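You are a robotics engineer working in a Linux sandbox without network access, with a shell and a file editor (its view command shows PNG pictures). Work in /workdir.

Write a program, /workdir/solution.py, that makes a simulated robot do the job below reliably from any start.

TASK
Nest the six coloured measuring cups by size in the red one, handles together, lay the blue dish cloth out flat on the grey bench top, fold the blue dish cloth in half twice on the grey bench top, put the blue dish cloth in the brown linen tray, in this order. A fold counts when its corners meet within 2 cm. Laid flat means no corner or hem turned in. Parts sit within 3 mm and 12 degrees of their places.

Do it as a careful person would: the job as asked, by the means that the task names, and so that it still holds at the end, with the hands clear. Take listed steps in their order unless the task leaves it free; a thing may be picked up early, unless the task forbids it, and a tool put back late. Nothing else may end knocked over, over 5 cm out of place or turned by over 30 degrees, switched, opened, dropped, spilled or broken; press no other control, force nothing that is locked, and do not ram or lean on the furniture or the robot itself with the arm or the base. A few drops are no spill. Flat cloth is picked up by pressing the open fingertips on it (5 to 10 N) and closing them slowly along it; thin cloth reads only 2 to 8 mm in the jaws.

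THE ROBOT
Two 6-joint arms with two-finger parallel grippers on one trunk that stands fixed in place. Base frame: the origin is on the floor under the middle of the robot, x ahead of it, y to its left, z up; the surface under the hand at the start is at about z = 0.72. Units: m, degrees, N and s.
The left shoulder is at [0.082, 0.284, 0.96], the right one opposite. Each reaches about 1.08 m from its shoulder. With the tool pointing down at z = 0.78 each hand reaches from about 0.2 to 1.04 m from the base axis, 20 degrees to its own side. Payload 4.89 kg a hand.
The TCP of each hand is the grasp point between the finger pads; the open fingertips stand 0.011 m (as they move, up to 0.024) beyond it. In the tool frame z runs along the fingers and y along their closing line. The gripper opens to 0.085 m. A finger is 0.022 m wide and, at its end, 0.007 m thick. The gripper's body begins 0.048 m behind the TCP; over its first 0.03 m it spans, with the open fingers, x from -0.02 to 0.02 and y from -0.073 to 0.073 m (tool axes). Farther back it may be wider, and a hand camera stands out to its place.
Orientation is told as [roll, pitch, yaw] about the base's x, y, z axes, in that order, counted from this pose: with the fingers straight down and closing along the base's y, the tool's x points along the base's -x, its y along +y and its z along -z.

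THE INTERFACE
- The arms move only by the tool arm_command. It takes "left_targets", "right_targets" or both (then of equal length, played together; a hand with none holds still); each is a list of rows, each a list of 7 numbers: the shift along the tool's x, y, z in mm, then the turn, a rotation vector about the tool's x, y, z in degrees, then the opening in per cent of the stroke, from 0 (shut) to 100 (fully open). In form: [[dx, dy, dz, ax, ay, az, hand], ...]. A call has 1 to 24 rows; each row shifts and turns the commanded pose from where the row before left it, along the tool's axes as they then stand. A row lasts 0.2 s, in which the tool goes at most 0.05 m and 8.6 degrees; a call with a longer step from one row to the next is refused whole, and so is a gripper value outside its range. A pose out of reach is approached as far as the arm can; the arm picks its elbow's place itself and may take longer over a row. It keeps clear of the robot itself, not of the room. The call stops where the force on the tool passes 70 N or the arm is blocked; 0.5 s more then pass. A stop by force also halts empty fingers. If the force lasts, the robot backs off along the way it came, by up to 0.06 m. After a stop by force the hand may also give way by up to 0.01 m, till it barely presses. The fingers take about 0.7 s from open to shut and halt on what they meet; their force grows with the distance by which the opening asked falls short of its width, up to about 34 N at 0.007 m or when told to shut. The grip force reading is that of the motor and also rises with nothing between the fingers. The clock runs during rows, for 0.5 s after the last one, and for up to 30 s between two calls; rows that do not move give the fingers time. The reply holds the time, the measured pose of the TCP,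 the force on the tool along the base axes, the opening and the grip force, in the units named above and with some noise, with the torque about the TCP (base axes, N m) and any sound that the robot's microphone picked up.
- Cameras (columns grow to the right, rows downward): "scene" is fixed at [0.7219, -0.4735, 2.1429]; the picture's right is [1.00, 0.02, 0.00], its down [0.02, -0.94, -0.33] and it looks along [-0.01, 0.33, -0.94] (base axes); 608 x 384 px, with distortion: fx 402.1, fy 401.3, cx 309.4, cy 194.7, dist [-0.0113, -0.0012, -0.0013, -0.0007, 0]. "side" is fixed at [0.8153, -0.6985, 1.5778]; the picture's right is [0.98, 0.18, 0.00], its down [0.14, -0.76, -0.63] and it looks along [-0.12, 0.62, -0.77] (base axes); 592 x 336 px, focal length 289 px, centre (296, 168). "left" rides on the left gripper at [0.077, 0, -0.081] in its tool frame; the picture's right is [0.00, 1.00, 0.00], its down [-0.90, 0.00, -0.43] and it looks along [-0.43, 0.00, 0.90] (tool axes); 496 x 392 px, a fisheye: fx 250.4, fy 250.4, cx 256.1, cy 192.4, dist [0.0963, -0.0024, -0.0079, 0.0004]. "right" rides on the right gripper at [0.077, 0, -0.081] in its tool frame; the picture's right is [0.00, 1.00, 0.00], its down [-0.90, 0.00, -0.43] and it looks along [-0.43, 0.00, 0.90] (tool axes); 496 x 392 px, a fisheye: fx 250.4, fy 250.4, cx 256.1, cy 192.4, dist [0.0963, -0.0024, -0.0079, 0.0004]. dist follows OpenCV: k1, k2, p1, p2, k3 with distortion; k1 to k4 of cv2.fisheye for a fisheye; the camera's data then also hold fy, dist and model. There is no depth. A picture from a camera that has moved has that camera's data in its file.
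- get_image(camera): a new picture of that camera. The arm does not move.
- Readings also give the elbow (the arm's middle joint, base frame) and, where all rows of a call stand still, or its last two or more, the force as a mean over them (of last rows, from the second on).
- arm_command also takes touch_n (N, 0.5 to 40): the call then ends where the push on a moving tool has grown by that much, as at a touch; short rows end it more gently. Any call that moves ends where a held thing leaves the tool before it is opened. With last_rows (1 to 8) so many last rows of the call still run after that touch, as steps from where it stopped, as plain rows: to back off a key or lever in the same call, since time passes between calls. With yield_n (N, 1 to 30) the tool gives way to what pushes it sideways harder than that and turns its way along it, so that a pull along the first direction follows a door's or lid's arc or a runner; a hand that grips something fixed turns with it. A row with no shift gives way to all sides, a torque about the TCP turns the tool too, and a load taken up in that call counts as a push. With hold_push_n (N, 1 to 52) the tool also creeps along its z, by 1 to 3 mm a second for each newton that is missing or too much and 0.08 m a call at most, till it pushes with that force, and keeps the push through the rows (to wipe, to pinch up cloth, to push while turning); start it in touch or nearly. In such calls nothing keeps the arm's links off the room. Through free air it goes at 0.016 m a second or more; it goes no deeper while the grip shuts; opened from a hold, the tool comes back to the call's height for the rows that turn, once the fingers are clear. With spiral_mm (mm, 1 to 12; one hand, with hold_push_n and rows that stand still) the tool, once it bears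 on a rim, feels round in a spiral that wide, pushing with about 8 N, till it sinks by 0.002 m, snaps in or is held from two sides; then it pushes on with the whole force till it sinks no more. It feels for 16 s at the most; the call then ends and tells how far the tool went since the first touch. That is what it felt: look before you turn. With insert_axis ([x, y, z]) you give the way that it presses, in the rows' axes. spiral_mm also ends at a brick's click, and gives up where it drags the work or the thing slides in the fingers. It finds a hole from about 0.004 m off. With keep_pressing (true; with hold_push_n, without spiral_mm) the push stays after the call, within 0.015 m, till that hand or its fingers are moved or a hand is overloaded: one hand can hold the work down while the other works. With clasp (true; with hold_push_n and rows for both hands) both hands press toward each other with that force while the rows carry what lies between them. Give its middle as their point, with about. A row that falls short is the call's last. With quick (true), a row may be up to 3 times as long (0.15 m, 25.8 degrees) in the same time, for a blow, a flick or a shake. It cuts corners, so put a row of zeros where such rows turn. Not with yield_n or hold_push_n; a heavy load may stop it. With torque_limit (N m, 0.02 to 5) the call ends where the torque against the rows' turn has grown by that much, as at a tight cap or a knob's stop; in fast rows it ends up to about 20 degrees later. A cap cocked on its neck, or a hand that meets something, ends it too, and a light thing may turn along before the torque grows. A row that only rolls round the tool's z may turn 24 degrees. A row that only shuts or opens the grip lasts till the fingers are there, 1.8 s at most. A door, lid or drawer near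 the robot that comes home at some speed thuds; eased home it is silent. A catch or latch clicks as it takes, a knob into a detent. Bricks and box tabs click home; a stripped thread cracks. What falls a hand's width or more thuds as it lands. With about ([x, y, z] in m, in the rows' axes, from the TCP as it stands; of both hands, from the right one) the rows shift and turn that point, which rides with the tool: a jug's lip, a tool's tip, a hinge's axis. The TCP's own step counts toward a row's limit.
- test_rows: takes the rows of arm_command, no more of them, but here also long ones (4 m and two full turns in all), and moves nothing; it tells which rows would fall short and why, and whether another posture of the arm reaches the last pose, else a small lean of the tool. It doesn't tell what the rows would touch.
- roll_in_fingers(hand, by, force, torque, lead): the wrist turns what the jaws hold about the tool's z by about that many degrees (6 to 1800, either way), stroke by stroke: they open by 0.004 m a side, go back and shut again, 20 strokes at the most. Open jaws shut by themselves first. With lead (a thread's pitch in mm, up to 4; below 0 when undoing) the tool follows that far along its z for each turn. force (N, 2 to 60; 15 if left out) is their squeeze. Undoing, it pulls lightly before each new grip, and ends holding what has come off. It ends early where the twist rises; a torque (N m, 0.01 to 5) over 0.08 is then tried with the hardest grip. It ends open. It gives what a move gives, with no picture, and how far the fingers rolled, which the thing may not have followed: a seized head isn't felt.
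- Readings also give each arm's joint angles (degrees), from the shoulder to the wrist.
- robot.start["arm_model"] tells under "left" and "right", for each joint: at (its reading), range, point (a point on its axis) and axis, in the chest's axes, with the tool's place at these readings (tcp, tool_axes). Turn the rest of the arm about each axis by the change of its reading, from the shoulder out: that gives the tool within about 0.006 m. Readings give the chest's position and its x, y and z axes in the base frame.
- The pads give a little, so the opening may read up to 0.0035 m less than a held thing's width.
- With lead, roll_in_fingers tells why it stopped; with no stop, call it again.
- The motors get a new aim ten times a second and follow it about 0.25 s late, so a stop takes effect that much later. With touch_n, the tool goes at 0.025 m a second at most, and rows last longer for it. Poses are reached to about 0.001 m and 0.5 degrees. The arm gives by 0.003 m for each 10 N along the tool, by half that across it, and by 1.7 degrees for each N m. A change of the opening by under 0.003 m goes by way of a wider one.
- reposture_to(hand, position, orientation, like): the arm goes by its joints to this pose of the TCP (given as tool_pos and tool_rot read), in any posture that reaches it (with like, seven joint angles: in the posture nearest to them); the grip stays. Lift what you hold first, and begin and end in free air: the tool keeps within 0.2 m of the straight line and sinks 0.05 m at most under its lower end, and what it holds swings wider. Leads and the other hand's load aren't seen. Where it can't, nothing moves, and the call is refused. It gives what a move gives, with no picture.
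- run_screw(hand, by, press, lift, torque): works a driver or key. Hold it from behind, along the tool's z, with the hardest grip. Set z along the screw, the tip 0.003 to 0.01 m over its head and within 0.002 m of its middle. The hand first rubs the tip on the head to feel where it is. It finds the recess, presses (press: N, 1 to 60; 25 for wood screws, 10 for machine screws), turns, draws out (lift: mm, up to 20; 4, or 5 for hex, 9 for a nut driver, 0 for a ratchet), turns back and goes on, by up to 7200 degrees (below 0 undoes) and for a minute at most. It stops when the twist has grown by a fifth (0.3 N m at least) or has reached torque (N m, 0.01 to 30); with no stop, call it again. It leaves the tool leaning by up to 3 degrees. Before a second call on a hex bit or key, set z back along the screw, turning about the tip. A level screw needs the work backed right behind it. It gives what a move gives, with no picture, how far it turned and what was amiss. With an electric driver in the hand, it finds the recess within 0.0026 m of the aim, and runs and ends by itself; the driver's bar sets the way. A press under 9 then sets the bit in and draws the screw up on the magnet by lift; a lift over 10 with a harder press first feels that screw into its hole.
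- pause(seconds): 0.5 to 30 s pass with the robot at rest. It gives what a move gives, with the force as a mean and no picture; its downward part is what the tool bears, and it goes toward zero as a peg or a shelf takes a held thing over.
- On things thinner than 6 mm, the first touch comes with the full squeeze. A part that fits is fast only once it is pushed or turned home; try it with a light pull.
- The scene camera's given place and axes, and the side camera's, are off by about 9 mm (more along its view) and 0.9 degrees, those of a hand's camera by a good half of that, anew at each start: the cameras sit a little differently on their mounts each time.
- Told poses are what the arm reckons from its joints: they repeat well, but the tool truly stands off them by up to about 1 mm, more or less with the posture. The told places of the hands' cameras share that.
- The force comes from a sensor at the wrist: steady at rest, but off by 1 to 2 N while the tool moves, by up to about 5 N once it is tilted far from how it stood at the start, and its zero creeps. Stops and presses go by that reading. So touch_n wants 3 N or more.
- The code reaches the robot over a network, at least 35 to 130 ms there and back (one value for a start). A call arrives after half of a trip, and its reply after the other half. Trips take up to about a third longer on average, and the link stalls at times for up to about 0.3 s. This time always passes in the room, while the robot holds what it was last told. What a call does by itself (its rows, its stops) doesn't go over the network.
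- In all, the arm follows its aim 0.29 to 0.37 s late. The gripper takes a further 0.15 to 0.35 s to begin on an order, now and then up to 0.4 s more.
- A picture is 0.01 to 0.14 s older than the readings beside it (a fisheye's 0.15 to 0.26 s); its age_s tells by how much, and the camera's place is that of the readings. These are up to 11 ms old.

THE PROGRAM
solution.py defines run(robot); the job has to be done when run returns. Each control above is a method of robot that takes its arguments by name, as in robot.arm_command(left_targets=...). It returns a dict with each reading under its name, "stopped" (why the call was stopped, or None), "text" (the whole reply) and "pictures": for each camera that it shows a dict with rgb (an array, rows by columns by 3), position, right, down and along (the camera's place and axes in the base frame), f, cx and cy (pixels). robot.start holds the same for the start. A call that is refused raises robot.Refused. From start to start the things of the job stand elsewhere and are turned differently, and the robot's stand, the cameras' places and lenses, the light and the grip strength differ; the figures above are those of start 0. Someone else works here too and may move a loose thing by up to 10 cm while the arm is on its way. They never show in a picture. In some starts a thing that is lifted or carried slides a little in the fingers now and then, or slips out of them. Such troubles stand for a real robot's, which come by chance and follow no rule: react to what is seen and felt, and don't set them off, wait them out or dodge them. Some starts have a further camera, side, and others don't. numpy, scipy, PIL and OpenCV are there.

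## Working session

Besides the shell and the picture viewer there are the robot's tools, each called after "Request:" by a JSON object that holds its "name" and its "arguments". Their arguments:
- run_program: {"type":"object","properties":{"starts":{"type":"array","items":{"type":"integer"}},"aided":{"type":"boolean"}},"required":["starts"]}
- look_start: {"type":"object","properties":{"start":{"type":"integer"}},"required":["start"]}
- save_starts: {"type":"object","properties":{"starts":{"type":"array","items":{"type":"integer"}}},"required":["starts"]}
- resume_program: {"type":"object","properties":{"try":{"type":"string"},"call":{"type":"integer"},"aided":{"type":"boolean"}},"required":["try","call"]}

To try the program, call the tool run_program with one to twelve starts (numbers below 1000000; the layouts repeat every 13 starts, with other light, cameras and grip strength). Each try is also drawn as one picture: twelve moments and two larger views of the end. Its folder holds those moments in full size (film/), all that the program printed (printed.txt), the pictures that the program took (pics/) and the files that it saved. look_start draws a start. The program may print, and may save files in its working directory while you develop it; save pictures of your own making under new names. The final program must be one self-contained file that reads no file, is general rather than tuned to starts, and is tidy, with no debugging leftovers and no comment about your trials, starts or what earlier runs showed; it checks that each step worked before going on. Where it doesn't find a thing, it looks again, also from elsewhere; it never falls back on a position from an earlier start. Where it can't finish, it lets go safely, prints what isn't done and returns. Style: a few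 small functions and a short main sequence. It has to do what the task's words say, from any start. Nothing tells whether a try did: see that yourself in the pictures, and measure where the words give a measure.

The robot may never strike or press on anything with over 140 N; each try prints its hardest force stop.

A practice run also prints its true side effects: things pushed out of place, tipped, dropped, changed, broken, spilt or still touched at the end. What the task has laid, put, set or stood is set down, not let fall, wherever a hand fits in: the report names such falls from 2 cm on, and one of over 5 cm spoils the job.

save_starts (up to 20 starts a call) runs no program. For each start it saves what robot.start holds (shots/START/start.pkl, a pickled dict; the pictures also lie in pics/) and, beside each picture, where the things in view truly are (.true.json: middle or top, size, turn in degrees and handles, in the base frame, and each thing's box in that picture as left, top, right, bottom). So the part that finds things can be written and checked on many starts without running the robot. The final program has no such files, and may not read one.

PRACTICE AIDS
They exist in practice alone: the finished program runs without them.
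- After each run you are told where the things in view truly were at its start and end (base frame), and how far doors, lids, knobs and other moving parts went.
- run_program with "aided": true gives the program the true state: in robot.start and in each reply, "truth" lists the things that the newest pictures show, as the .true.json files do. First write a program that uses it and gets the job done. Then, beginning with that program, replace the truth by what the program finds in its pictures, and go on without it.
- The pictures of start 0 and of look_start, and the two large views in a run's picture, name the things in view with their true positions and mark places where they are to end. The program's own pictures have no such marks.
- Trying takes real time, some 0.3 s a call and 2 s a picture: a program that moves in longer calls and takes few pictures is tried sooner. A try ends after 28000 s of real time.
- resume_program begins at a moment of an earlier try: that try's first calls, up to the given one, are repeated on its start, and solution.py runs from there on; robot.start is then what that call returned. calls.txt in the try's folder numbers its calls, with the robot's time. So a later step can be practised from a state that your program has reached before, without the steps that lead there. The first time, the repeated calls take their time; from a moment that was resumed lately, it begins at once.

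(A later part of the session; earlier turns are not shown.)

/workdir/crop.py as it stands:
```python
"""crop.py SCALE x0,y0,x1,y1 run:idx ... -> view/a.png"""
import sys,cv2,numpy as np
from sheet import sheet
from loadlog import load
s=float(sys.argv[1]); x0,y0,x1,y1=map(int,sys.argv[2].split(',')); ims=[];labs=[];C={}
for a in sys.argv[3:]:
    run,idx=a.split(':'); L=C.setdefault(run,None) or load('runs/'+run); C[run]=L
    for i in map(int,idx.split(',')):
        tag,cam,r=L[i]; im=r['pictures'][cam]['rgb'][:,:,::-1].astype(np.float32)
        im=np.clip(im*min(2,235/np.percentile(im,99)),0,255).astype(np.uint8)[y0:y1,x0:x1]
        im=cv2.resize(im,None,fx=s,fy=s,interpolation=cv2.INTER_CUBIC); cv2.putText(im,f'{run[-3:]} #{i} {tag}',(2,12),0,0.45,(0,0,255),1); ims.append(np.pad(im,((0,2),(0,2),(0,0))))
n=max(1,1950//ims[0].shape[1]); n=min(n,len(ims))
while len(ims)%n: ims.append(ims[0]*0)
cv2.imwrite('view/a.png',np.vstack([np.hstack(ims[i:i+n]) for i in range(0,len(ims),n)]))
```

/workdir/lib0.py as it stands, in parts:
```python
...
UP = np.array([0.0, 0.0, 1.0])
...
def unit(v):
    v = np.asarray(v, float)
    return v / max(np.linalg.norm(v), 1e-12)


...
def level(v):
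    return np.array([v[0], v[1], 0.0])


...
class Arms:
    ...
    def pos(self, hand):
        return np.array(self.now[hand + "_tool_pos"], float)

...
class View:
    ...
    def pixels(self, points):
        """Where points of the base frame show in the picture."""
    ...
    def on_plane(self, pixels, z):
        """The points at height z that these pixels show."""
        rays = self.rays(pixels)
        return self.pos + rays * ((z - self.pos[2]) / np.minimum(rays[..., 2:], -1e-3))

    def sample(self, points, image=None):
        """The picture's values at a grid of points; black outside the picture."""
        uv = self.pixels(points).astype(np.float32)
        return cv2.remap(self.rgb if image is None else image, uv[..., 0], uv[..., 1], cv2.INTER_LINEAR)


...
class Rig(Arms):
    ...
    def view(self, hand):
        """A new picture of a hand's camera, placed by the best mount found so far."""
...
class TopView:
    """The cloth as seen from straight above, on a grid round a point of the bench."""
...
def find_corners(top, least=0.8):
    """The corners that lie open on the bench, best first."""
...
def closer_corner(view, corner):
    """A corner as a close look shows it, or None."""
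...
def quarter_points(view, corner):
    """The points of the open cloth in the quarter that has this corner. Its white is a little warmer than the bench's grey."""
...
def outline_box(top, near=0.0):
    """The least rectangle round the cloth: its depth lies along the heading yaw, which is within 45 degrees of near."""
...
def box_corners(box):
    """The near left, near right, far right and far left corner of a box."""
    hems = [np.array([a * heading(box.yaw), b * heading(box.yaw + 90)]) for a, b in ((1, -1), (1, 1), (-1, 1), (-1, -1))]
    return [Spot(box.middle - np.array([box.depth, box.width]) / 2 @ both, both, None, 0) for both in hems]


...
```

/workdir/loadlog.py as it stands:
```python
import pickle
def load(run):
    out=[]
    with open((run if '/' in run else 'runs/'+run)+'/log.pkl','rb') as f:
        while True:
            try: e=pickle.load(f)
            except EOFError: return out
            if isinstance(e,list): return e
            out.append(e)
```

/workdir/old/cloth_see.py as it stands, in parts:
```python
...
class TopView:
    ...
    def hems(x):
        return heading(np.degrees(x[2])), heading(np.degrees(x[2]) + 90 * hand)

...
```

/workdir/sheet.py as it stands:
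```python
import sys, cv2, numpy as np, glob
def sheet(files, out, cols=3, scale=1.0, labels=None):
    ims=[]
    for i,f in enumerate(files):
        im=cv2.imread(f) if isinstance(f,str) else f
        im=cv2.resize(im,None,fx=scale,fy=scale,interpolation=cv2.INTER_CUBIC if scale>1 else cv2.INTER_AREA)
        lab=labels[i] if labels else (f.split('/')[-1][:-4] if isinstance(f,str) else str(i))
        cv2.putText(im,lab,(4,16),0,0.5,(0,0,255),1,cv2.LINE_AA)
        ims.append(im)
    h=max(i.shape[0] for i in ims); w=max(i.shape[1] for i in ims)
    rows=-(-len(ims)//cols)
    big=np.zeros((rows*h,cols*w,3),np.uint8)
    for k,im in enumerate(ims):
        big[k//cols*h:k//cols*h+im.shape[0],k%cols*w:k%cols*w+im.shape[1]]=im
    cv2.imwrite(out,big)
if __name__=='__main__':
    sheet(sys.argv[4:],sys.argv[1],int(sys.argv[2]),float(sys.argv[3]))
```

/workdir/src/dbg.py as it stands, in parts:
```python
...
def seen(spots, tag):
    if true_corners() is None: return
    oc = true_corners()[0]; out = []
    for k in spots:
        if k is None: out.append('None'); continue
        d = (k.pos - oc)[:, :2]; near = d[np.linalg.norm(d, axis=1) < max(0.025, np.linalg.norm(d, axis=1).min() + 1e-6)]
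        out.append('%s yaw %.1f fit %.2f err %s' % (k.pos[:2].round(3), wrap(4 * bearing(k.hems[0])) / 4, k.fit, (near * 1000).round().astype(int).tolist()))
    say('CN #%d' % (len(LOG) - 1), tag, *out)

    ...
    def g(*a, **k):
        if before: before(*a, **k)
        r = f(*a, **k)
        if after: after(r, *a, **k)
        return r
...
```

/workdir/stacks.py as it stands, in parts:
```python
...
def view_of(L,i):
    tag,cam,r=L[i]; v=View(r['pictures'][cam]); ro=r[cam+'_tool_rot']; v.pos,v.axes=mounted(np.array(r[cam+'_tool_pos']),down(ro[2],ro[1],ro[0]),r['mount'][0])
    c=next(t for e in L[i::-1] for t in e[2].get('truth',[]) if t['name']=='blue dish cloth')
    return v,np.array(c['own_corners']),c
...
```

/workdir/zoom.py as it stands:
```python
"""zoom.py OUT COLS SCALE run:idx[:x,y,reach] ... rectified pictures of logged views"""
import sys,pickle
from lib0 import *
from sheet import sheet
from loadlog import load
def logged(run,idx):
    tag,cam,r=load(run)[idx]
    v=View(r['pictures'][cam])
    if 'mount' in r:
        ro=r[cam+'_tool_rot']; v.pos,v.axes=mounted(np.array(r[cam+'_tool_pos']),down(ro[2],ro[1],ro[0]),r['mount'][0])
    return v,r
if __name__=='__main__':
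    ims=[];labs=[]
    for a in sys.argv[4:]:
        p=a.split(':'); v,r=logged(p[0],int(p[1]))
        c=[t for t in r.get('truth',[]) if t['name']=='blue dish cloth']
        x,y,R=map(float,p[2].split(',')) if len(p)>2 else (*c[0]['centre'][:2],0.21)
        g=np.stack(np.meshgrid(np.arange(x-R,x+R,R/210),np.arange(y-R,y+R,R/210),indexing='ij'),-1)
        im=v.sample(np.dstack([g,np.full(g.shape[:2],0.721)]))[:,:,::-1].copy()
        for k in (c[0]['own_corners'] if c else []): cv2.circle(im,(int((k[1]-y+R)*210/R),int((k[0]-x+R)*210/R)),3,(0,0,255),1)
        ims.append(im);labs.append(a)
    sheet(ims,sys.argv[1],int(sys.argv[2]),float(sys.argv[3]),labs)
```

View /workdir/view/a.png

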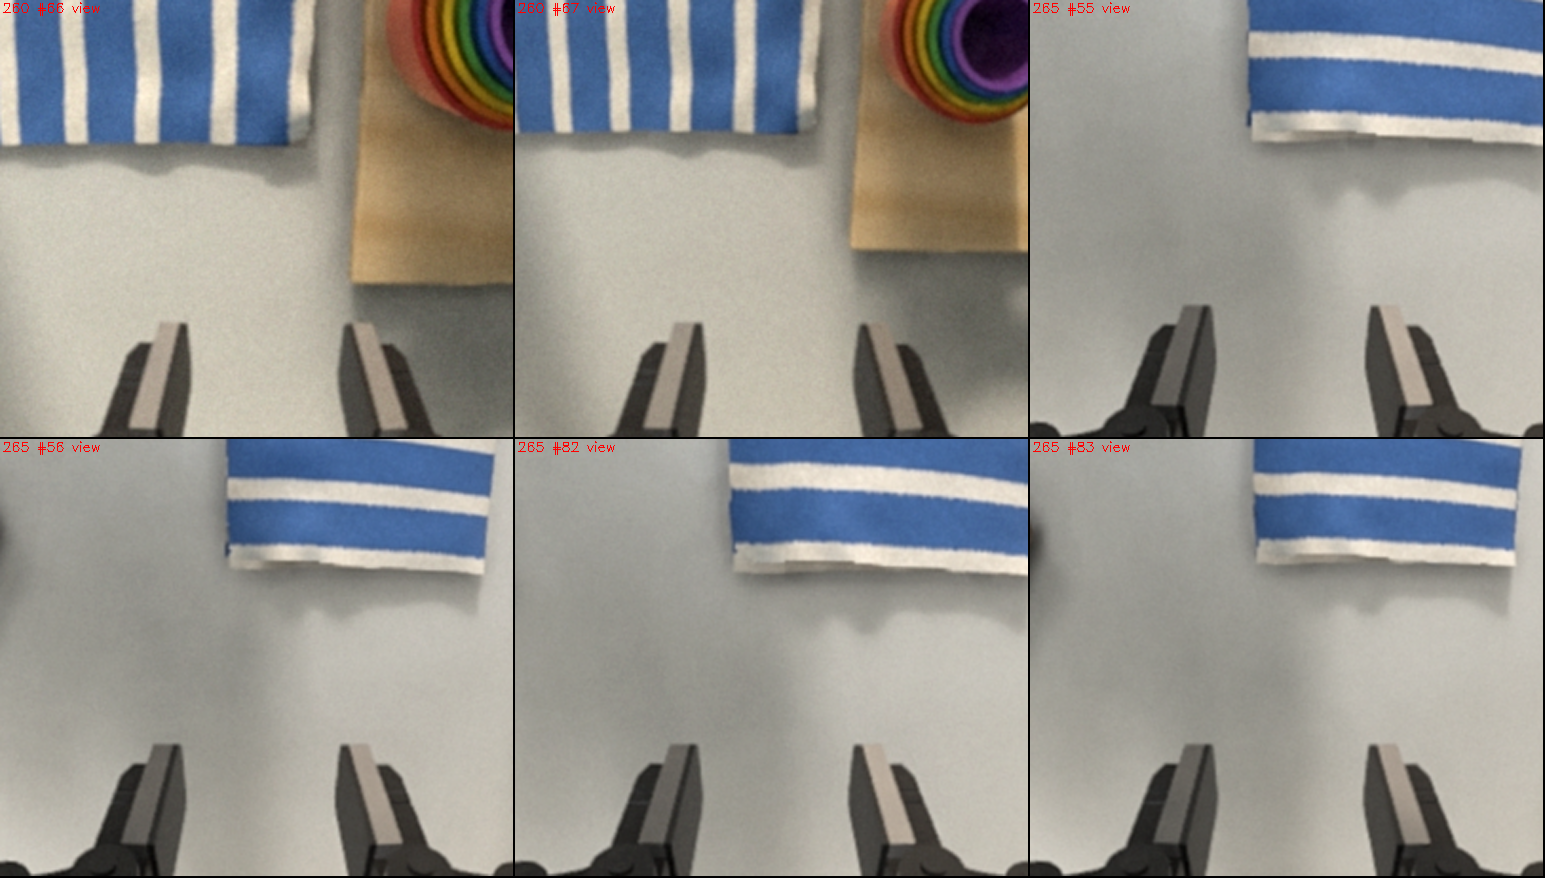

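```bash
cd /workdir && cat > earset.py <<'EOF'
"""earset.py rundirs -> earset.pkl: close looks at laid corners, with the true worst distance there"""
import sys,re,pickle
from lib0 import *
from loadlog import load
from stacks import view_of
out=[]
for run in sys.argv[1:]:
    try: txt=open(run+'/out.txt').read().splitlines()
    except Exception: continue
    L=load(run); on=None; last=None
    for l in txt:
        w=l.split()
        if not w: continue
        if w[0]=='PH' and w[2].startswith('laid'): on=w[2][-1]; last=int(w[1][1:])
        elif w[0]=='PH' and w[2] in('fold1','fold2'): on=None
        elif w[0] in('SPOILT','TAB','SIDE'): on=None
        idx=None
        if on and w[0] in('CN','EAR') and (on!='T'): idx=int(w[1][1:])
        if on=='T' and w[0] in ('STACKED','STACK'): idx=int(w[1][1:])
        if idx is None or any(o['run']==run and o['i']==idx for o in out): continue
        if L[idx][0]!='view': continue
        v,oc,c=view_of(L,idx); mid0=v.on_plane(v.centre[None],0.722)[0]
        grp=oc[np.argsort(np.linalg.norm(oc-mid0,axis=1))[:2]] if on=='1' else oc
        top=TopView(v,level(grp.mean(0))+0.722*UP,0.12)
        cs=[s for s in (find_corners(top,0.72) if top.area>0.002 else []) if np.linalg.norm((s.pos-grp.mean(0))[:2])<0.04]
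        if not cs: print(run,idx,'none'); continue
        spot=closer_corner(v,cs[0])
        if spot is None: continue
        d=max(np.linalg.norm(a-b) for a in grp for b in grp)
        out.append(dict(run=run,i=idx,on=on,rgb=v.rgb,view=v,spot=spot,grp=grp,d=d))
pickle.dump(out,open('earset.pkl','wb')); print(len(out))
EOF
time python earset.py runs/052_* runs/057_* runs/060_* runs/063_* 2>&1 | tail
```

```text
179
real	1m13.445s
user	1m10.505s
sys	0m2.236s
```

```bash
cd /workdir && cat > eartest.py <<'EOF'
import pickle,sys
from lib0 import *
S=pickle.load(open('earset.pkl','rb'))
def feats(view,corner):
    along, across = np.meshgrid(np.arange(0.005, 0.06, 0.001), np.arange(0.001, 0.034, 0.001))
    logs = np.log(cv2.GaussianBlur(view.rgb.astype(np.float32), (0, 0), 0.7) + 6)
    patch = view.sample(corner.pos + np.stack([along, across], -1) @ corner.hems, logs)
    plain = np.median(patch[:, 28:], axis=1, keepdims=True)
    change = np.min([np.linalg.norm(patch - np.roll(plain, k, axis=0), axis=2) for k in range(-3, 4)], axis=0)
    return change
rows=[]
for s in S:
    ch=feats(s['view'],s['spot'])
    s['f']=[np.count_nonzero(ch[3:-3,:23]>t) for t in (0.4,0.5,0.6)]+[np.count_nonzero(ch[7:-3,:23]>0.4)]
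    err=np.linalg.norm((s['grp']-s['spot'].pos)[:,:2],axis=1)
    s['err']=err
sel=[s for s in S if s['d']>0.0175 or s['f'][0]>15]
sel.sort(key=lambda s:(s['on'],s['d']))
ims=[]
for n,s in enumerate(sel):
    v=s['view']; c=s['spot']; g=np.stack(np.mgrid[-30:110,-30:110],-1)*0.0005
    im=v.sample(c.pos+g[...,::-1]@c.hems)[:,:,::-1].astype(np.float32); im=np.clip(im*235/np.percentile(im,98),0,255).astype(np.uint8)
    im=cv2.resize(im,None,fx=1.25,fy=1.25,interpolation=cv2.INTER_CUBIC)
    for q in s['grp']:
        p=(v.on_plane(v.pixels(q[None]),c.pos[2])[0]-c.pos)@c.hems.T
        cv2.circle(im,(int((p[0]*2000+30)*1.25),int((p[1]*2000+30)*1.25)),2,(0,0,255),-1)
    cv2.putText(im,'%s/%s %s d%d z%d'%(s['run'][6:8],s['run'][-3:],s['on'],s['d']*1000,np.ptp(s['grp'][:,2])*1000),(1,11),0,0.42,(0,0,0),1)
    cv2.putText(im,'%d %d %d %d'%tuple(s['f']),(1,24),0,0.42,(0,0,200),1)
    ims.append(np.pad(im,((0,2),(0,2),(0,0))))
while len(ims)%11: ims.append(ims[0]*0)
cv2.imwrite('view/a.png',np.vstack([np.hstack(ims[i:i+11]) for i in range(0,len(ims),11)]))
print(len(S),len(sel))
EOF
python eartest.py
```

```text
179 40
```

View /workdir/view/a.png

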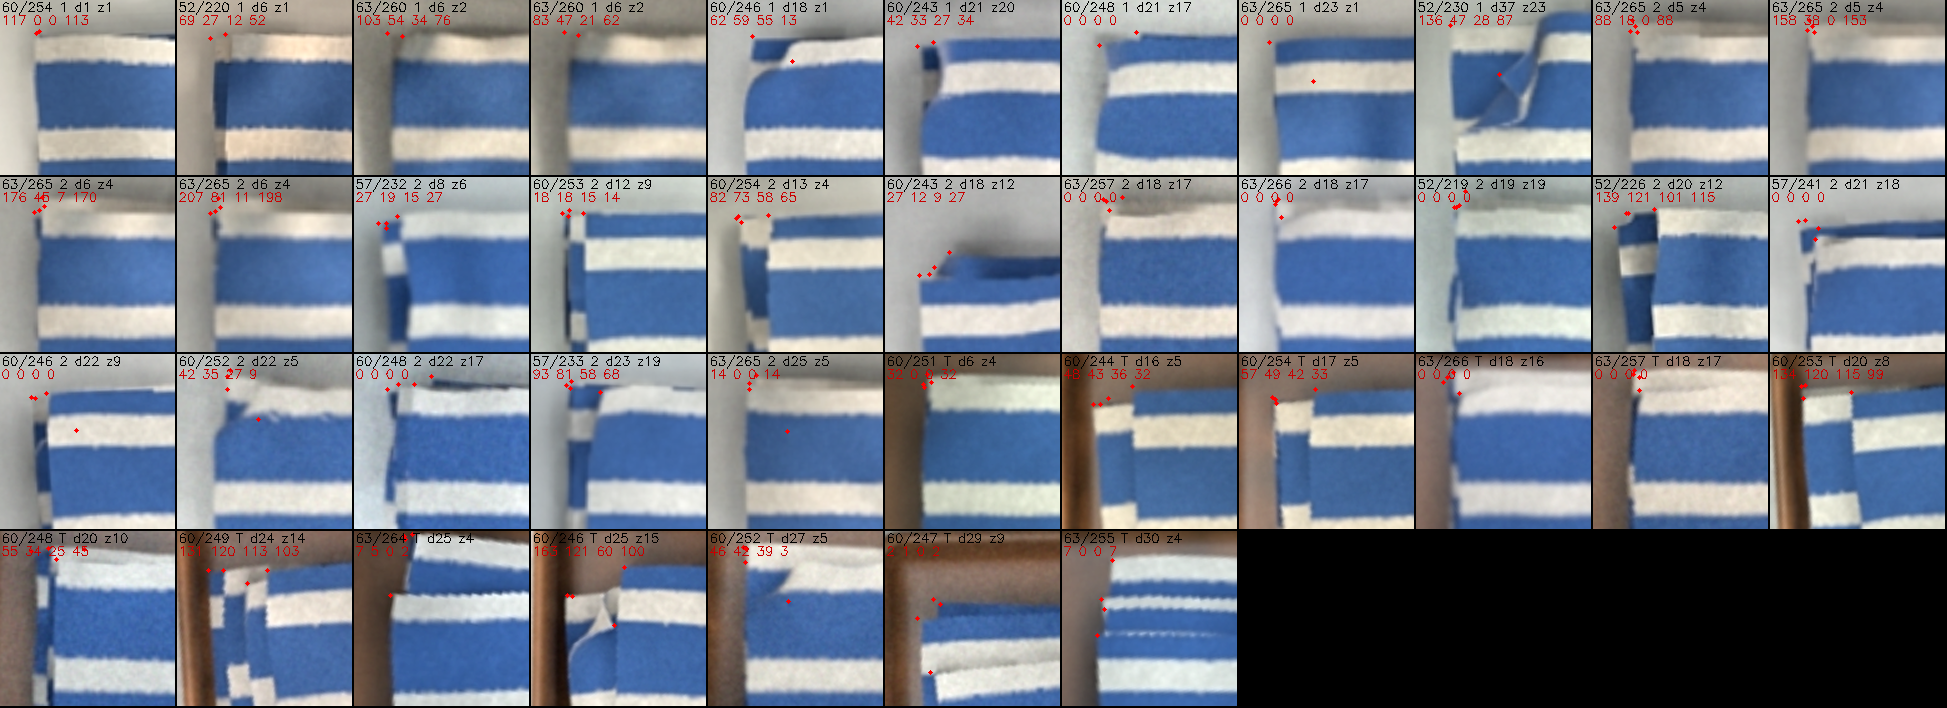

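```bash
cd /workdir && ls runs/060_start244 | head; for r in 053 054 055 056 057 058 060; do d=$(ls -d runs/${r}_* | head -1); ls $d/*.py 2>/dev/null; done; for d in runs/057_* runs/060_* runs/063_*; do echo -n "$d "; grep -h '^SIDE\|^DROOP\|^TAB T' $d/out.txt | tail -3 | sed 's/^SIDE \[[^]]*\]//; s/TAB T True//' | tr '\n' ' '; grep -h '^PH.* \(slid\|tray\) ' $d/out.txt | tail -2 | awk -F'|' '{split($5,a," "); printf "%s ", a[1]}'; echo; done
```

```text
calls.txt
film
film.png
log.pkl
out.txt
pics
printed.txt
solution.py
top_00_p.png
top_01_p.png
runs/053_start222/solution.py
runs/054_start222/solution.py
runs/055_start222/solution.py
runs/056_start222/solution.py
runs/057_start231/solution.py
runs/058_start222/solution.py
runs/060_start243/solution.py
runs/057_start231  box -4 true [-0.005, -0.002] DROOP [[2.0, -17.0], [7.0, -18.0]]  [39.9, 6.7] 596.1 9 13 
runs/057_start232  box 0 true [-0.002, 0.004] DROOP [[6.0, -2.0], [6.0, -14.0]]  [40.0, 12.0] 595.7 10 22 
runs/057_start233  box 0 true [-0.0, 0.003] DROOP [[5.0, -8.0], [7.0, -19.0]]  [40.0, 3.2] 621.9 23 28 
runs/057_start234  box -11 true [-0.002, 0.0] DROOP [[2.0, -7.0], [2.0, -13.0]]  [39.6, 12.3] 509.1 6 16 
runs/057_start235  box -8 true [0.001, 0.003] DROOP [[2.0, -6.0], [6.0, -7.0]]  [40.0, 6.4] 565.0 9 8 
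runs/057_start236  box -10 true [0.005, 0.008] DROOP [[6.0, 2.0], [11.0, 3.0]]  [40.0, 6.7] 587.2 9 7 
runs/057_start237  box -2 true [-0.001, -0.001] DROOP [[3.0, -8.0], [4.0, -11.0]]  [39.6, 11.5] 800.1 14 40 
runs/057_start238 
runs/057_start239  box -11 true [0.001, 0.003] DROOP [[2.0, -7.0], [4.0, -2.0]]  [40.5, 5.9] 517.2 6 7 
runs/057_start240  box -7 true [0.0, 0.003] DROOP [[2.0, 2.0], [5.0, -5.0]]  [40.7, 6.8] 437.0 7 9 
runs/057_start241  box -2 true [0.002, 0.005] DROOP [[6.0, -1.0], [9.0, -18.0]]  [40.0, 8.8] 686.8 22 20 
runs/057_start242  box -1 true [-0.0, 0.001] DROOP [[3.0, -5.0], [5.0, -5.0]]  [40.3, 4.0] 553.1 10 13 
runs/060_start243 
runs/060_start244  box 0 true [0.0, 0.002] DROOP [[6.0, -8.0], [6.0, -11.0]]  [40.0, 4.0] 509.3 8 16 
runs/060_start245 
runs/060_start246  box 0 true [0.002, 0.002] DROOP [[4.0, -4.0], [6.0, -10.0]]  [40.3, 3.2] 584.3 23 25 
runs/060_start247  box -2 true [0.001, 0.005] DROOP [[2.0, 1.0], [5.0, -10.0]]  [40.3, 3.8] 639.4 17 29 
runs/060_start248  box -9 true [0.004, 0.005] DROOP [[3.0, 8.0], [8.0, 1.0]]  [40.6, 5.1] 651.5 23 20 
runs/060_start249  box 0 true [-0.001, 0.001] DROOP [[4.0, -15.0], [5.0, -11.0]]  [40.3, 3.2] 667.7 12 25 
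runs/060_start250  box 0 true [0.001, 0.001] DROOP [[4.0, -8.0], [5.0, -12.0]]  [40.3, 4.3] 822.0 8 9 
runs/060_start251  box -10 true [0.0, 0.002] DROOP [[3.0, -3.0], [5.0, -10.0]]  [40.8, 6.0] 444.8 5 6 
runs/060_start252  box -10 true [0.001, 0.003] DROOP [[4.0, 0.0], [4.0, -6.0]]  [39.6, 6.0] 467.0 23 27 
runs/060_start253  box -2 true [-0.003, 0.0] DROOP [[2.0, -15.0], [6.0, -14.0]]  [40.0, 3.2] 492.3 11 20 
runs/060_start254  box -1 true [-0.001, -0.0] DROOP [[6.0, -17.0], [10.0, -22.0]]  [40.0, 9.9] 473.4 13 18 
runs/063_start255  box 0 true [-0.002, -0.0] DROOP [[5.0, -21.0], [9.0, -18.0]]  [40.3, 12.4] 517.6 12 30 
runs/063_start256  box -7 true [0.001, 0.008] DROOP [[3.0, -7.0], [11.0, -3.0]]  [39.9, 5.9] 470.1 11 11 
runs/063_start257  box -11 true [0.001, 0.003] DROOP [[4.0, -5.0], [5.0, -2.0]]  [40.3, 6.9] 525.8 19 19 
runs/063_start258  box -3 true [-0.002, -0.002] DROOP [[3.0, -11.0], [3.0, -13.0]]  [40.0, 14.0] 500.1 12 11 
runs/063_start259  box 0 true [-0.001, 0.001] DROOP [[2.0, -9.0], [5.0, -8.0]]  [40.1, 7.2] 502.6 7 7 
runs/063_start260 
runs/063_start261  box -9 true [0.001, 0.002] DROOP [[2.0, -6.0], [5.0, -2.0]]  [40.2, 5.9] 416.8 7 9 
runs/063_start262  box -8 true [-0.001, 0.005] DROOP [[3.0, -3.0], [7.0, 0.0]]  [40.5, 5.6] 606.3 10 7 
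runs/063_start263  box 0 true [-0.002, -0.001] DROOP [[4.0, -13.0], [4.0, -14.0]]  [39.5, 14.8] 705.5 9 11 
runs/063_start264  box -7 true [0.001, 0.003] DROOP [[4.0, -9.0], [6.0, -10.0]]  [40.4, 13.2] 550.2 8 25 
runs/063_start265  box -14 true [0.002, 0.002] DROOP [[4.0, -5.0], [4.0, -8.0]]  [40.3, 6.1] 1134.5 26 8 
runs/063_start266  box -9 true [0.0, 0.004] DROOP [[5.0, -12.0], [6.0, 3.0]]  [40.5, 6.5] 458.8 18 18 
```

```bash
cd /workdir && python closeups.py view/a.png 063_start265:100,89 063_start260:75 063_start257:38 063_start266:30 063_start256:34
```

```text
(no output)
```

View /workdir/view/a.png

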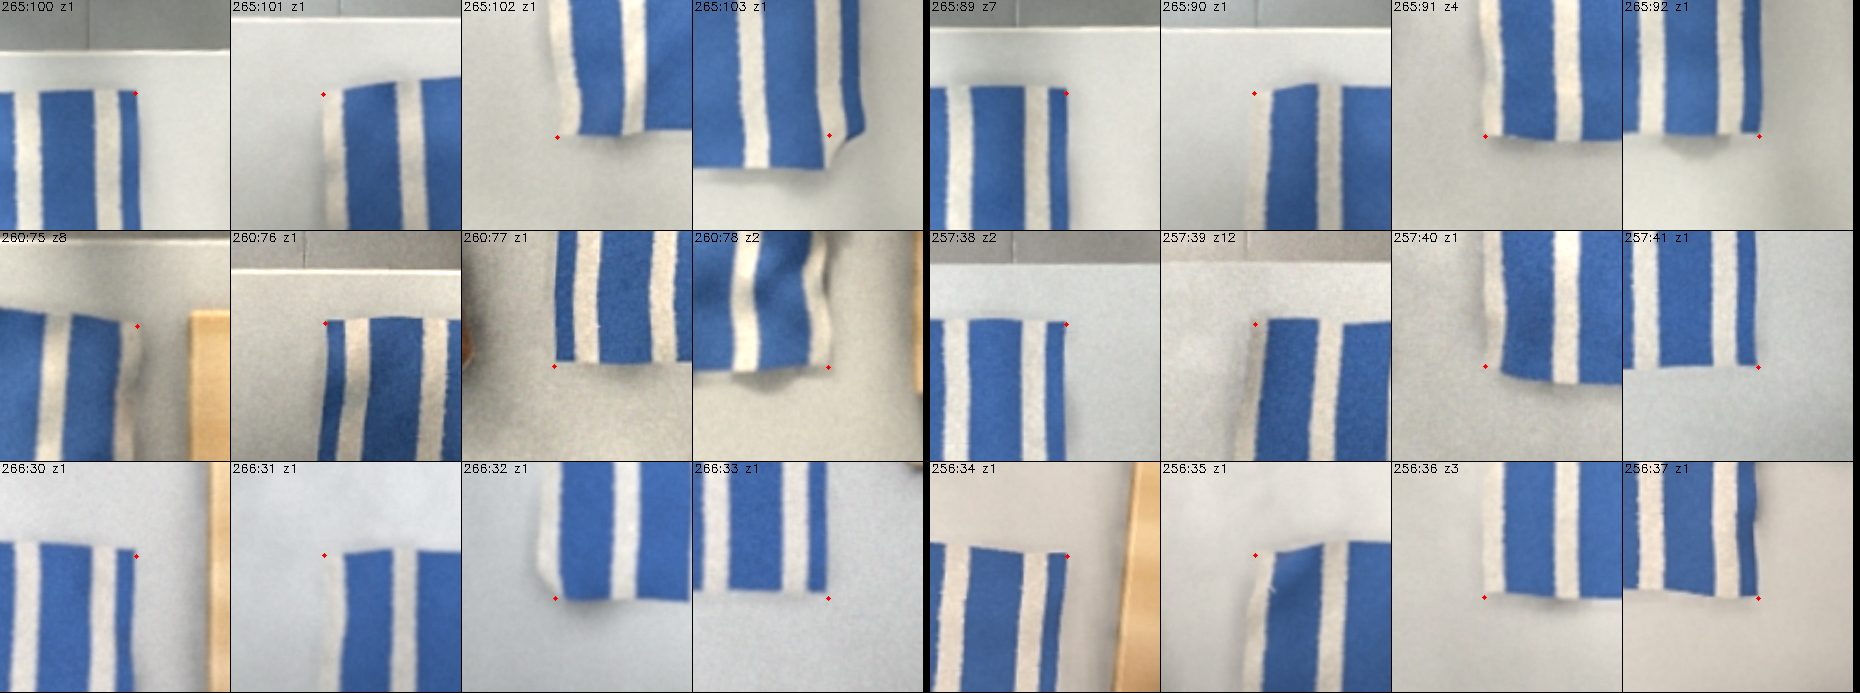

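```bash
cd /workdir && cat > svtest.py <<'EOF'
import sys
from lib0 import *
from loadlog import load
from stacks import view_of
ims=[]
for a in sys.argv[1:]:
    run,idx=a.split(':'); L=load('runs/'+run)
    for i0 in map(int,idx.split(',')):
        v,_,_=view_of(L,i0-1); top=TopView(v,v.on_plane(v.centre[None],0.721)[0]); box=outline_box(top)
        for i,corner in enumerate(box_corners(box)):
            view,oc,c=view_of(L,i0+i); body=quarter_points(view,corner); c0=corner
            corner=closer_corner(view,corner) or corner; inward=unit(corner.hems.sum(axis=0))
            offsets=(body-corner.pos)@corner.hems.T
            k=oc[np.linalg.norm(oc-corner.pos,axis=1).argmin()]
            print(run[-3:],i0+i,'fit %.2f'%corner.fit,corner.kind,'depth %.1f'%(1000*((body-corner.pos)@inward).min()),'outline corner',(1000*offsets[offsets.max(axis=1)<0.065].min(axis=0)).round(1),'true',(1000*(k-corner.pos)@corner.hems.T).round(),'z',round(1000*k[2]-720))
            g=np.stack(np.mgrid[-40:130,-40:130],-1)*0.0005
            im=view.sample(corner.pos+g[...,::-1]@corner.hems)[:,:,::-1].astype(np.float32); im=np.clip(im*235/np.percentile(im,98),0,255).astype(np.uint8)
            for p in offsets[offsets.max(axis=1)<0.064]:
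                q=(p*2000+40).astype(int)
                if q.min()>=0: im[q[1],q[0]]=(0,255,0)
            cv2.circle(im,(40,40),2,(0,0,255),-1); cv2.putText(im,'%s:%d'%(run[-3:],i0+i),(1,11),0,0.42,(0,0,0),1); ims.append(cv2.resize(np.pad(im,((0,2),(0,2),(0,0))),None,fx=1.4,fy=1.4,interpolation=cv2.INTER_NEAREST))
while len(ims)%8: ims.append(ims[0]*0)
cv2.imwrite('view/a.png',np.vstack([np.hstack(ims[i:i+8]) for i in range(0,len(ims),8)]))
EOF
python svtest.py 063_start265:100 063_start260:75 063_start257:38 063_start266:30
```

```text
265 100 fit 0.99 0 depth 1.9 outline corner [ -1.8 -13. ] true [2. 1.] z 1
265 101 fit 0.99 1 depth 3.7 outline corner [-0.9 -2.2] true [4. 0.] z 1
265 102 fit 0.91 1 depth 2.7 outline corner [-1. -1.] true [-2.  3.] z 1
265 103 fit 0.98 0 depth -1.8 outline corner [ -1.5 -14.3] true [15. 17.] z 1
260 75 fit 0.98 1 depth 1.3 outline corner [-0.6 -3.2] true [3. 2.] z 8
260 76 fit 0.98 0 depth 2.8 outline corner [-1.2 -0.8] true [ 5. -1.] z 1
260 77 fit 0.98 0 depth 2.4 outline corner [-0.8  0.2] true [-2.  1.] z 1
260 78 fit 0.95 1 depth -2.1 outline corner [-2.2 -4.5] true [-1.  1.] z 2
257 38 fit 0.98 0 depth 1.8 outline corner [-0.   0.4] true [ 2. -1.] z 2
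257 39 fit 0.99 1 depth 4.8 outline corner [-1.2 -0.4] true [5. 5.] z 12
257 40 fit 0.96 1 depth 6.6 outline corner [-1.4  1.2] true [6. 2.] z 1
257 41 fit 0.99 0 depth 1.4 outline corner [-1.7  0.7] true [-2. -2.] z 1
266 30 fit 0.97 0 depth 3.0 outline corner [-0.9  0. ] true [ 5. -1.] z 1
266 31 fit 0.94 1 depth 3.4 outline corner [-0.8 -0.8] true [2. 3.] z 1
266 32 fit 0.99 1 depth 7.0 outline corner [-0.3 -2. ] true [-0.  9.] z 1
266 33 fit 0.99 0 depth 0.9 outline corner [-1.4  0.2] true [-5. -2.] z 1
```

View /workdir/view/a.png

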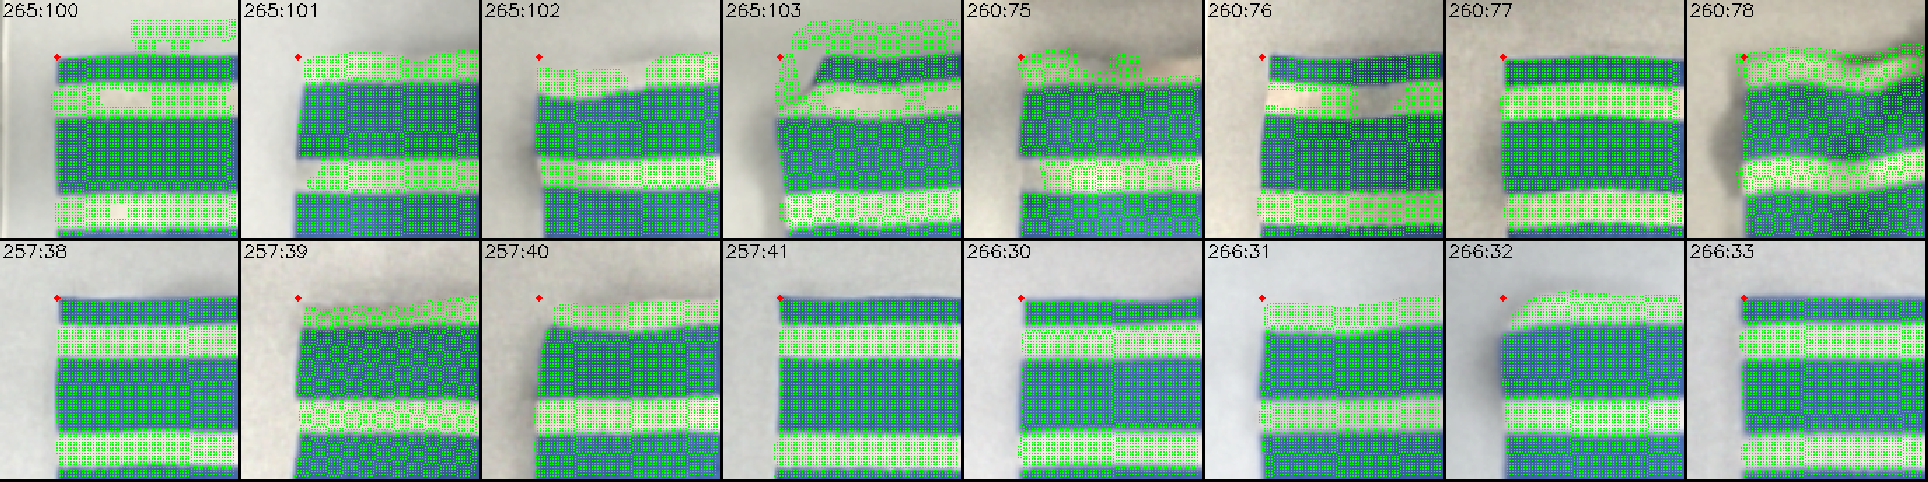

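```bash
cd /workdir && for s in 255 264 258 263 259 261; do grep -h '^PH.* \(slid\|taken\|laidT\) ' runs/063_start$s/out.txt | awk '{printf "%s ",$2}'; echo $s; done; python crop.py 1.25 130,90,390,330 063_start255:57,58,59 063_start264:62,63,64 063_start258:55,56,57 063_start263:72,73,74 063_start259:60,61,62 063_start261:52,53,54
```

```text
#57 #58 #59 255
#62 #63 #64 264
#55 #56 #57 258
#72 #73 #74 263
#60 #61 #62 259
#52 #53 #54 261
```

View /workdir/view/a.png

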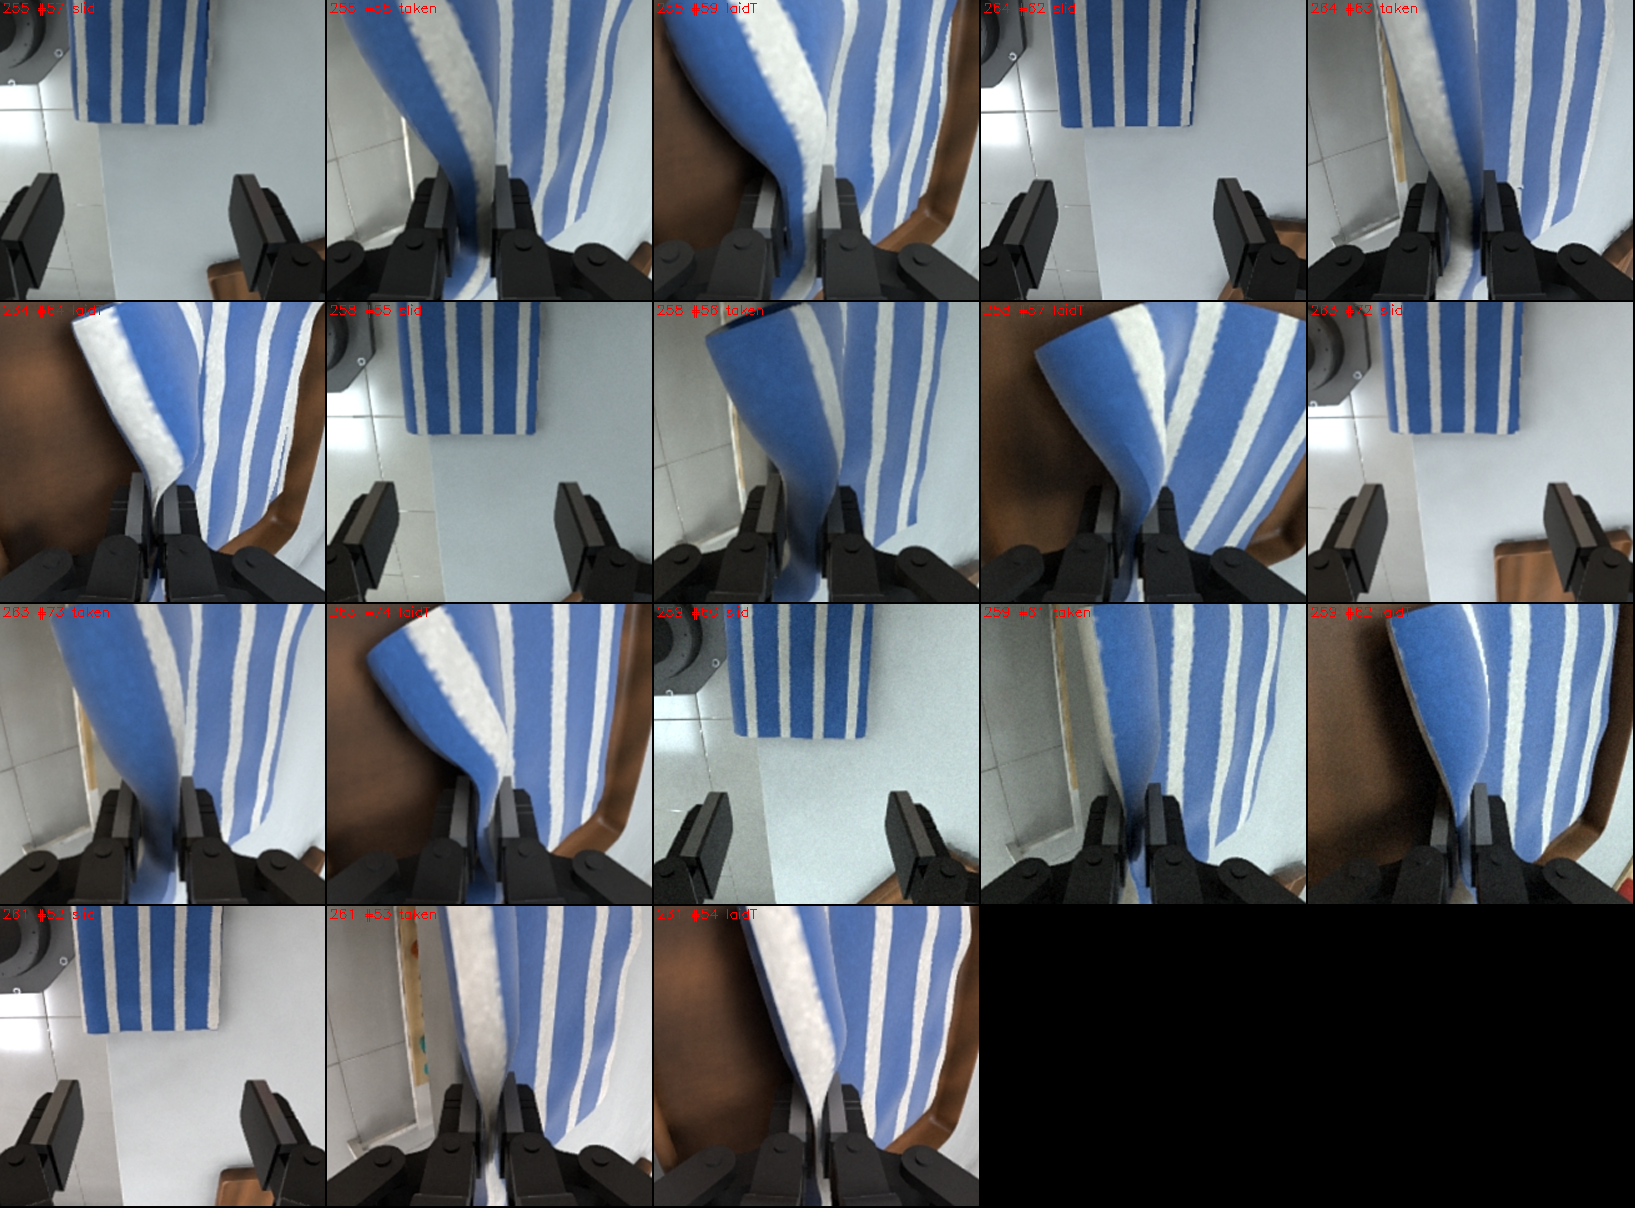

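```bash
cd /workdir; awk '$0 ~ /48[2-9]\.|49[0-3]\./' runs/063_start255/calls.txt | cut -c1-120; awk '$0 ~ /51[6-9]\.|52[0-6]\./' runs/063_start264/calls.txt | cut -c1-120; cat src/expO.py src/expN.py; cat src/base.py | sed -n 60,153p
```

```text
229 483.3 s arm_command
230 483.4 s get_image
231 486.1 s arm_command
232 486.1 s get_image
233 488.5 s arm_command
234 488.6 s get_image
235 490.3 s arm_command
236 492.6 s arm_command
237 493.9 s arm_command
252 518.0 s arm_command
253 518.1 s get_image
254 520.6 s arm_command
255 520.7 s get_image
256 523.1 s arm_command
257 523.2 s get_image
258 524.8 s arm_command

def watch(rig, crease):
    """Left camera looks along the bench's edge at the crease."""
    rot = turn([1, 0, 0], -72) @ down(90)
    eye = crease + [0.0, 0.26, 0.14]
    rig.move({'left': [(eye - rot @ CAMERA_AT + 0.1 * UP, rot, STROKE), (eye - rot @ CAMERA_AT, rot, STROKE)]})
def iron(rig, place, yaw, force):
    come_down(rig, {'right': reached('right', level(place) + (BENCH_Z + 0.025) * UP, down(yaw), PRESS_GAP)})
    rig.go('right', rig.pos('right') - 0.035 * UP, step=0.005, touch_n=force)
    say('IRON', rig.pos('right')[2] - tip_reach(PRESS_GAP) - BENCH_Z, rig.force('right'))
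    rig.move({'right': STILL * 5}, hold_push_n=force)
    say('IRON', rig.pos('right')[2] - tip_reach(PRESS_GAP) - BENCH_Z, rig.force('right')); phase(rig, 'iron', 0, 'left')
    rig.move({'right': [shifted(rig, 'right', 0.08 * UP)] + STILL}); phase(rig, 'ironed', 0, 'left')
def run(robot):
    rig = fresh(robot); bench = true_bench(rig); ST['fold'] = '2'
    square = folded_box(rig, bench, bench.at(bench.edge + 0.2), FOLDED)
    ORDER[:] = np.argsort(true_corners()[0][:, 2])[[1, 0, 3, 2]]
    side = near_side(rig, square)
    watch(rig, side); phase(rig, 'before', 0, 'left')
    iron(rig, side + 0.016 * heading(square.yaw), square.yaw, 10)
    end = take_folded(rig, bench, square)
    path, way = towing_path(bench.tray, end)
    carry(rig, path, 0.012, ['right'])
    slip_out(rig, 0.022 * heading(way) + 0.035 * UP)
    try: folded_box(rig, bench, bench.tray.middle, FOLDED, way)
    except Spoilt: pass

def watch(rig, crease):
    """Left camera looks along the bench's edge at the crease."""
    rot = turn([1, 0, 0], -72) @ down(90)
    eye = crease + [0.0, 0.26, 0.14]
    rig.move({'left': [(eye - rot @ CAMERA_AT + 0.1 * UP, rot, STROKE), (eye - rot @ CAMERA_AT, rot, STROKE)]})
def slow_bite(rig, hem, lean, deeper, low=-0.029):
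    def at(depth, height, gap=0.08):
        across = np.cos(np.radians(lean)) * heading(0) + np.sin(np.radians(lean)) * UP
        return pair(level(hem) + depth * heading(0) + (BENCH_Z + height) * UP + gap / 2 * across, 0, 0, IN, lean, gap)
    R = ['right']
    rig.move(together([at(0.05, 0.18), at(-0.016, 0.06), *[at(-0.016, low)] * 2], R)); phase(rig, 'down', 0, 'left')
    rig.move(together([at(0.012 + deeper, low)], R), step=0.008); phase(rig, 'under', 0, 'left')
    path = [at(deeper + np.interp(gap, [0.028, 0.06], [0.024, 0.012]), np.interp(gap, [0.028, 0.08], [0.014, low]), gap) for gap in np.linspace(0.08, 0, 21)]
    for a in range(0, 20, 4):
        rig.move({h: jaws_first(p) for h, p in together(path[a:a + 5], R).items()}); phase(rig, 'g%d_' % (rig.width('right') * 1000), 0, 'left')
def run(robot):
    rig = fresh(robot); bench = true_bench(rig); ST['fold'] = '2'
    square = folded_box(rig, bench, bench.at(bench.edge + 0.2), FOLDED)
    ORDER[:] = np.argsort(true_corners()[0][:, 2])[[1, 0, 3, 2]]
    end = take_folded(rig, bench, square)
    path, way = towing_path(bench.tray, end); n = len(path)
    cuts = [0, 2, (n - 21) // 2 + 1, n - 21, n - 13, n - 5, n - 4, n - 3, n]
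    for a, b in zip(cuts, cuts[1:]):
        carry(rig, path[a:b] + path[b - 1:b], 0.012, ['right'])
        phase(rig, 'tow%d_' % b, bearing(rig.rot('right')[:, 2]), 'right')
    slip_out(rig, 0.022 * heading(way) + 0.035 * UP)
    try: folded_box(rig, bench, bench.tray.middle, FOLDED, way)
    except Spoilt: pass
        slopes = np.stack([(misfit(x + d) - left) / 1e-5 for d in np.eye(len(x)) * 1e-5], axis=1)
        trust = 1 / (1 + (left / soft) ** 2)
        normal = slopes.T @ (slopes * trust[:, None]) + np.diag(weights ** 2)
        x = x - np.linalg.solve(normal, slopes.T @ (trust * left) + weights ** 2 * (x - expected))
    return x, misfit(x)


def heading(deg):
    return np.array([np.cos(np.radians(deg)), np.sin(np.radians(deg)), 0.0])


def bearing(v):
    return np.degrees(np.arctan2(v[1], v[0]))


def level(v):
    return np.array([v[0], v[1], 0.0])


def swing_twist(start, end):
    """The turn between two tool orientations: a tilt of the tool's z (rotation vector), then a roll (degrees)."""
    relative = start.T @ end
    axis = np.cross(UP, relative[:, 2])
    swing = unit(axis) * np.arctan2(np.linalg.norm(axis), relative[2, 2])
    return swing, bearing((Rot.from_rotvec(-swing).as_matrix() @ relative)[:, 0])


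class Arms:
    """Moves of both hands to poses in the base frame."""

    def __init__(self, robot):
        self.robot = robot
        self.now = robot.start
        self.gap = {h: min(self.now[h + "_finger_gap"], STROKE) for h in HANDS}

    def pos(self, hand):
        return np.array(self.now[hand + "_tool_pos"], float)

    def rot(self, hand):
        roll, pitch, yaw = self.now[hand + "_tool_rot"]
        return down(yaw, pitch, roll)

    def force(self, hand):
        return np.array(self.now.get(hand + "_mean force", self.now[hand + "_force"]), float)

    def width(self, hand):
        return self.now[hand + "_finger_gap"]

    def rows(self, paths, step, spin):
        """Rows that take each hand through its (position, axes, gap) waypoints, in step, and the waypoint of each row."""
        state = {h: (self.pos(h), self.rot(h), self.gap[h]) for h in paths}
        rows, marks = {h: [] for h in paths}, []
        for k in range(max(len(path) for path in paths.values())):
            legs, count = {}, 1
            for h, path in paths.items():
                p0, r0, _ = state[h]
                state[h] = [old if new is None else new for old, new in zip(state[h], (path[k:] + STILL)[0])]
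                p1, r1, gap = state[h]
                swing, twist = swing_twist(r0, r1)
                twist += 360 * round((wrist_roll(h, p0, r0) - wrist_roll(h, p1, r1) - twist) / 360)
                legs[h] = (np.subtract(p1, p0), r0, swing, twist, gap)
                count = max(count, int(np.ceil(max(np.linalg.norm(legs[h][0]) / step,
                                                   np.hypot(np.degrees(np.linalg.norm(swing)), twist) / spin))))
            for h, (shift, r0, swing, twist, gap) in legs.items():
                axes = [r0 @ Rot.from_rotvec(swing * t).as_matrix() @ turn(UP, twist * t)
                        for t in np.linspace(0, 1, count + 1)]
                for a, b in zip(axes, axes[1:]):
                    row = [*(a.T @ shift * 1000 / count), *Rot.from_matrix(a.T @ b).as_rotvec(degrees=True),
                           np.clip(gap / STROKE * 100, 0, 100)]
                    rows[h].append([round(float(v), 4) for v in row])
            marks += [k] * count
        return rows, marks

    def move(self, paths, step=0.045, spin=8.4, **options):
        """Plays the waypoints; returns why the robot stopped, or None. What leaves an opening hand is no reason to stop."""
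        rows, marks = self.rows(paths, step, spin)
        for first in range(0, len(marks), 24):
            part = {h: r[first:first + 24] for h, r in rows.items()}
            self.now = self.robot.arm_command(**{h + "_targets": r for h, r in part.items()}, **options)
            self.gap.update({h: r[-1][6] / 100 * STROKE for h, r in part.items()})
            left = re.search(r"row (\d+) \((\w+) hand\): the held thing left", self.now["stopped"] or "")
            if left and self.gap.get(left[2], 0) > 0.001:
                done = marks[min(first + max(int(left[1]) - 1, 0), len(marks) - 1)]
                return self.move({h: path[done:] or STILL for h, path in paths.items()}, step, spin, **options)
            if self.now["stopped"]:
                break
        return self.now["stopped"]

    def go(self, hand, pos=None, rot=None, gap=None, **options):
        return self.move({hand: [(pos, rot, gap)]}, **options)

    def picture(self, camera):
        self.shot = self.robot.get_image(camera=camera)
        return self.shot["pictures"][camera]
```

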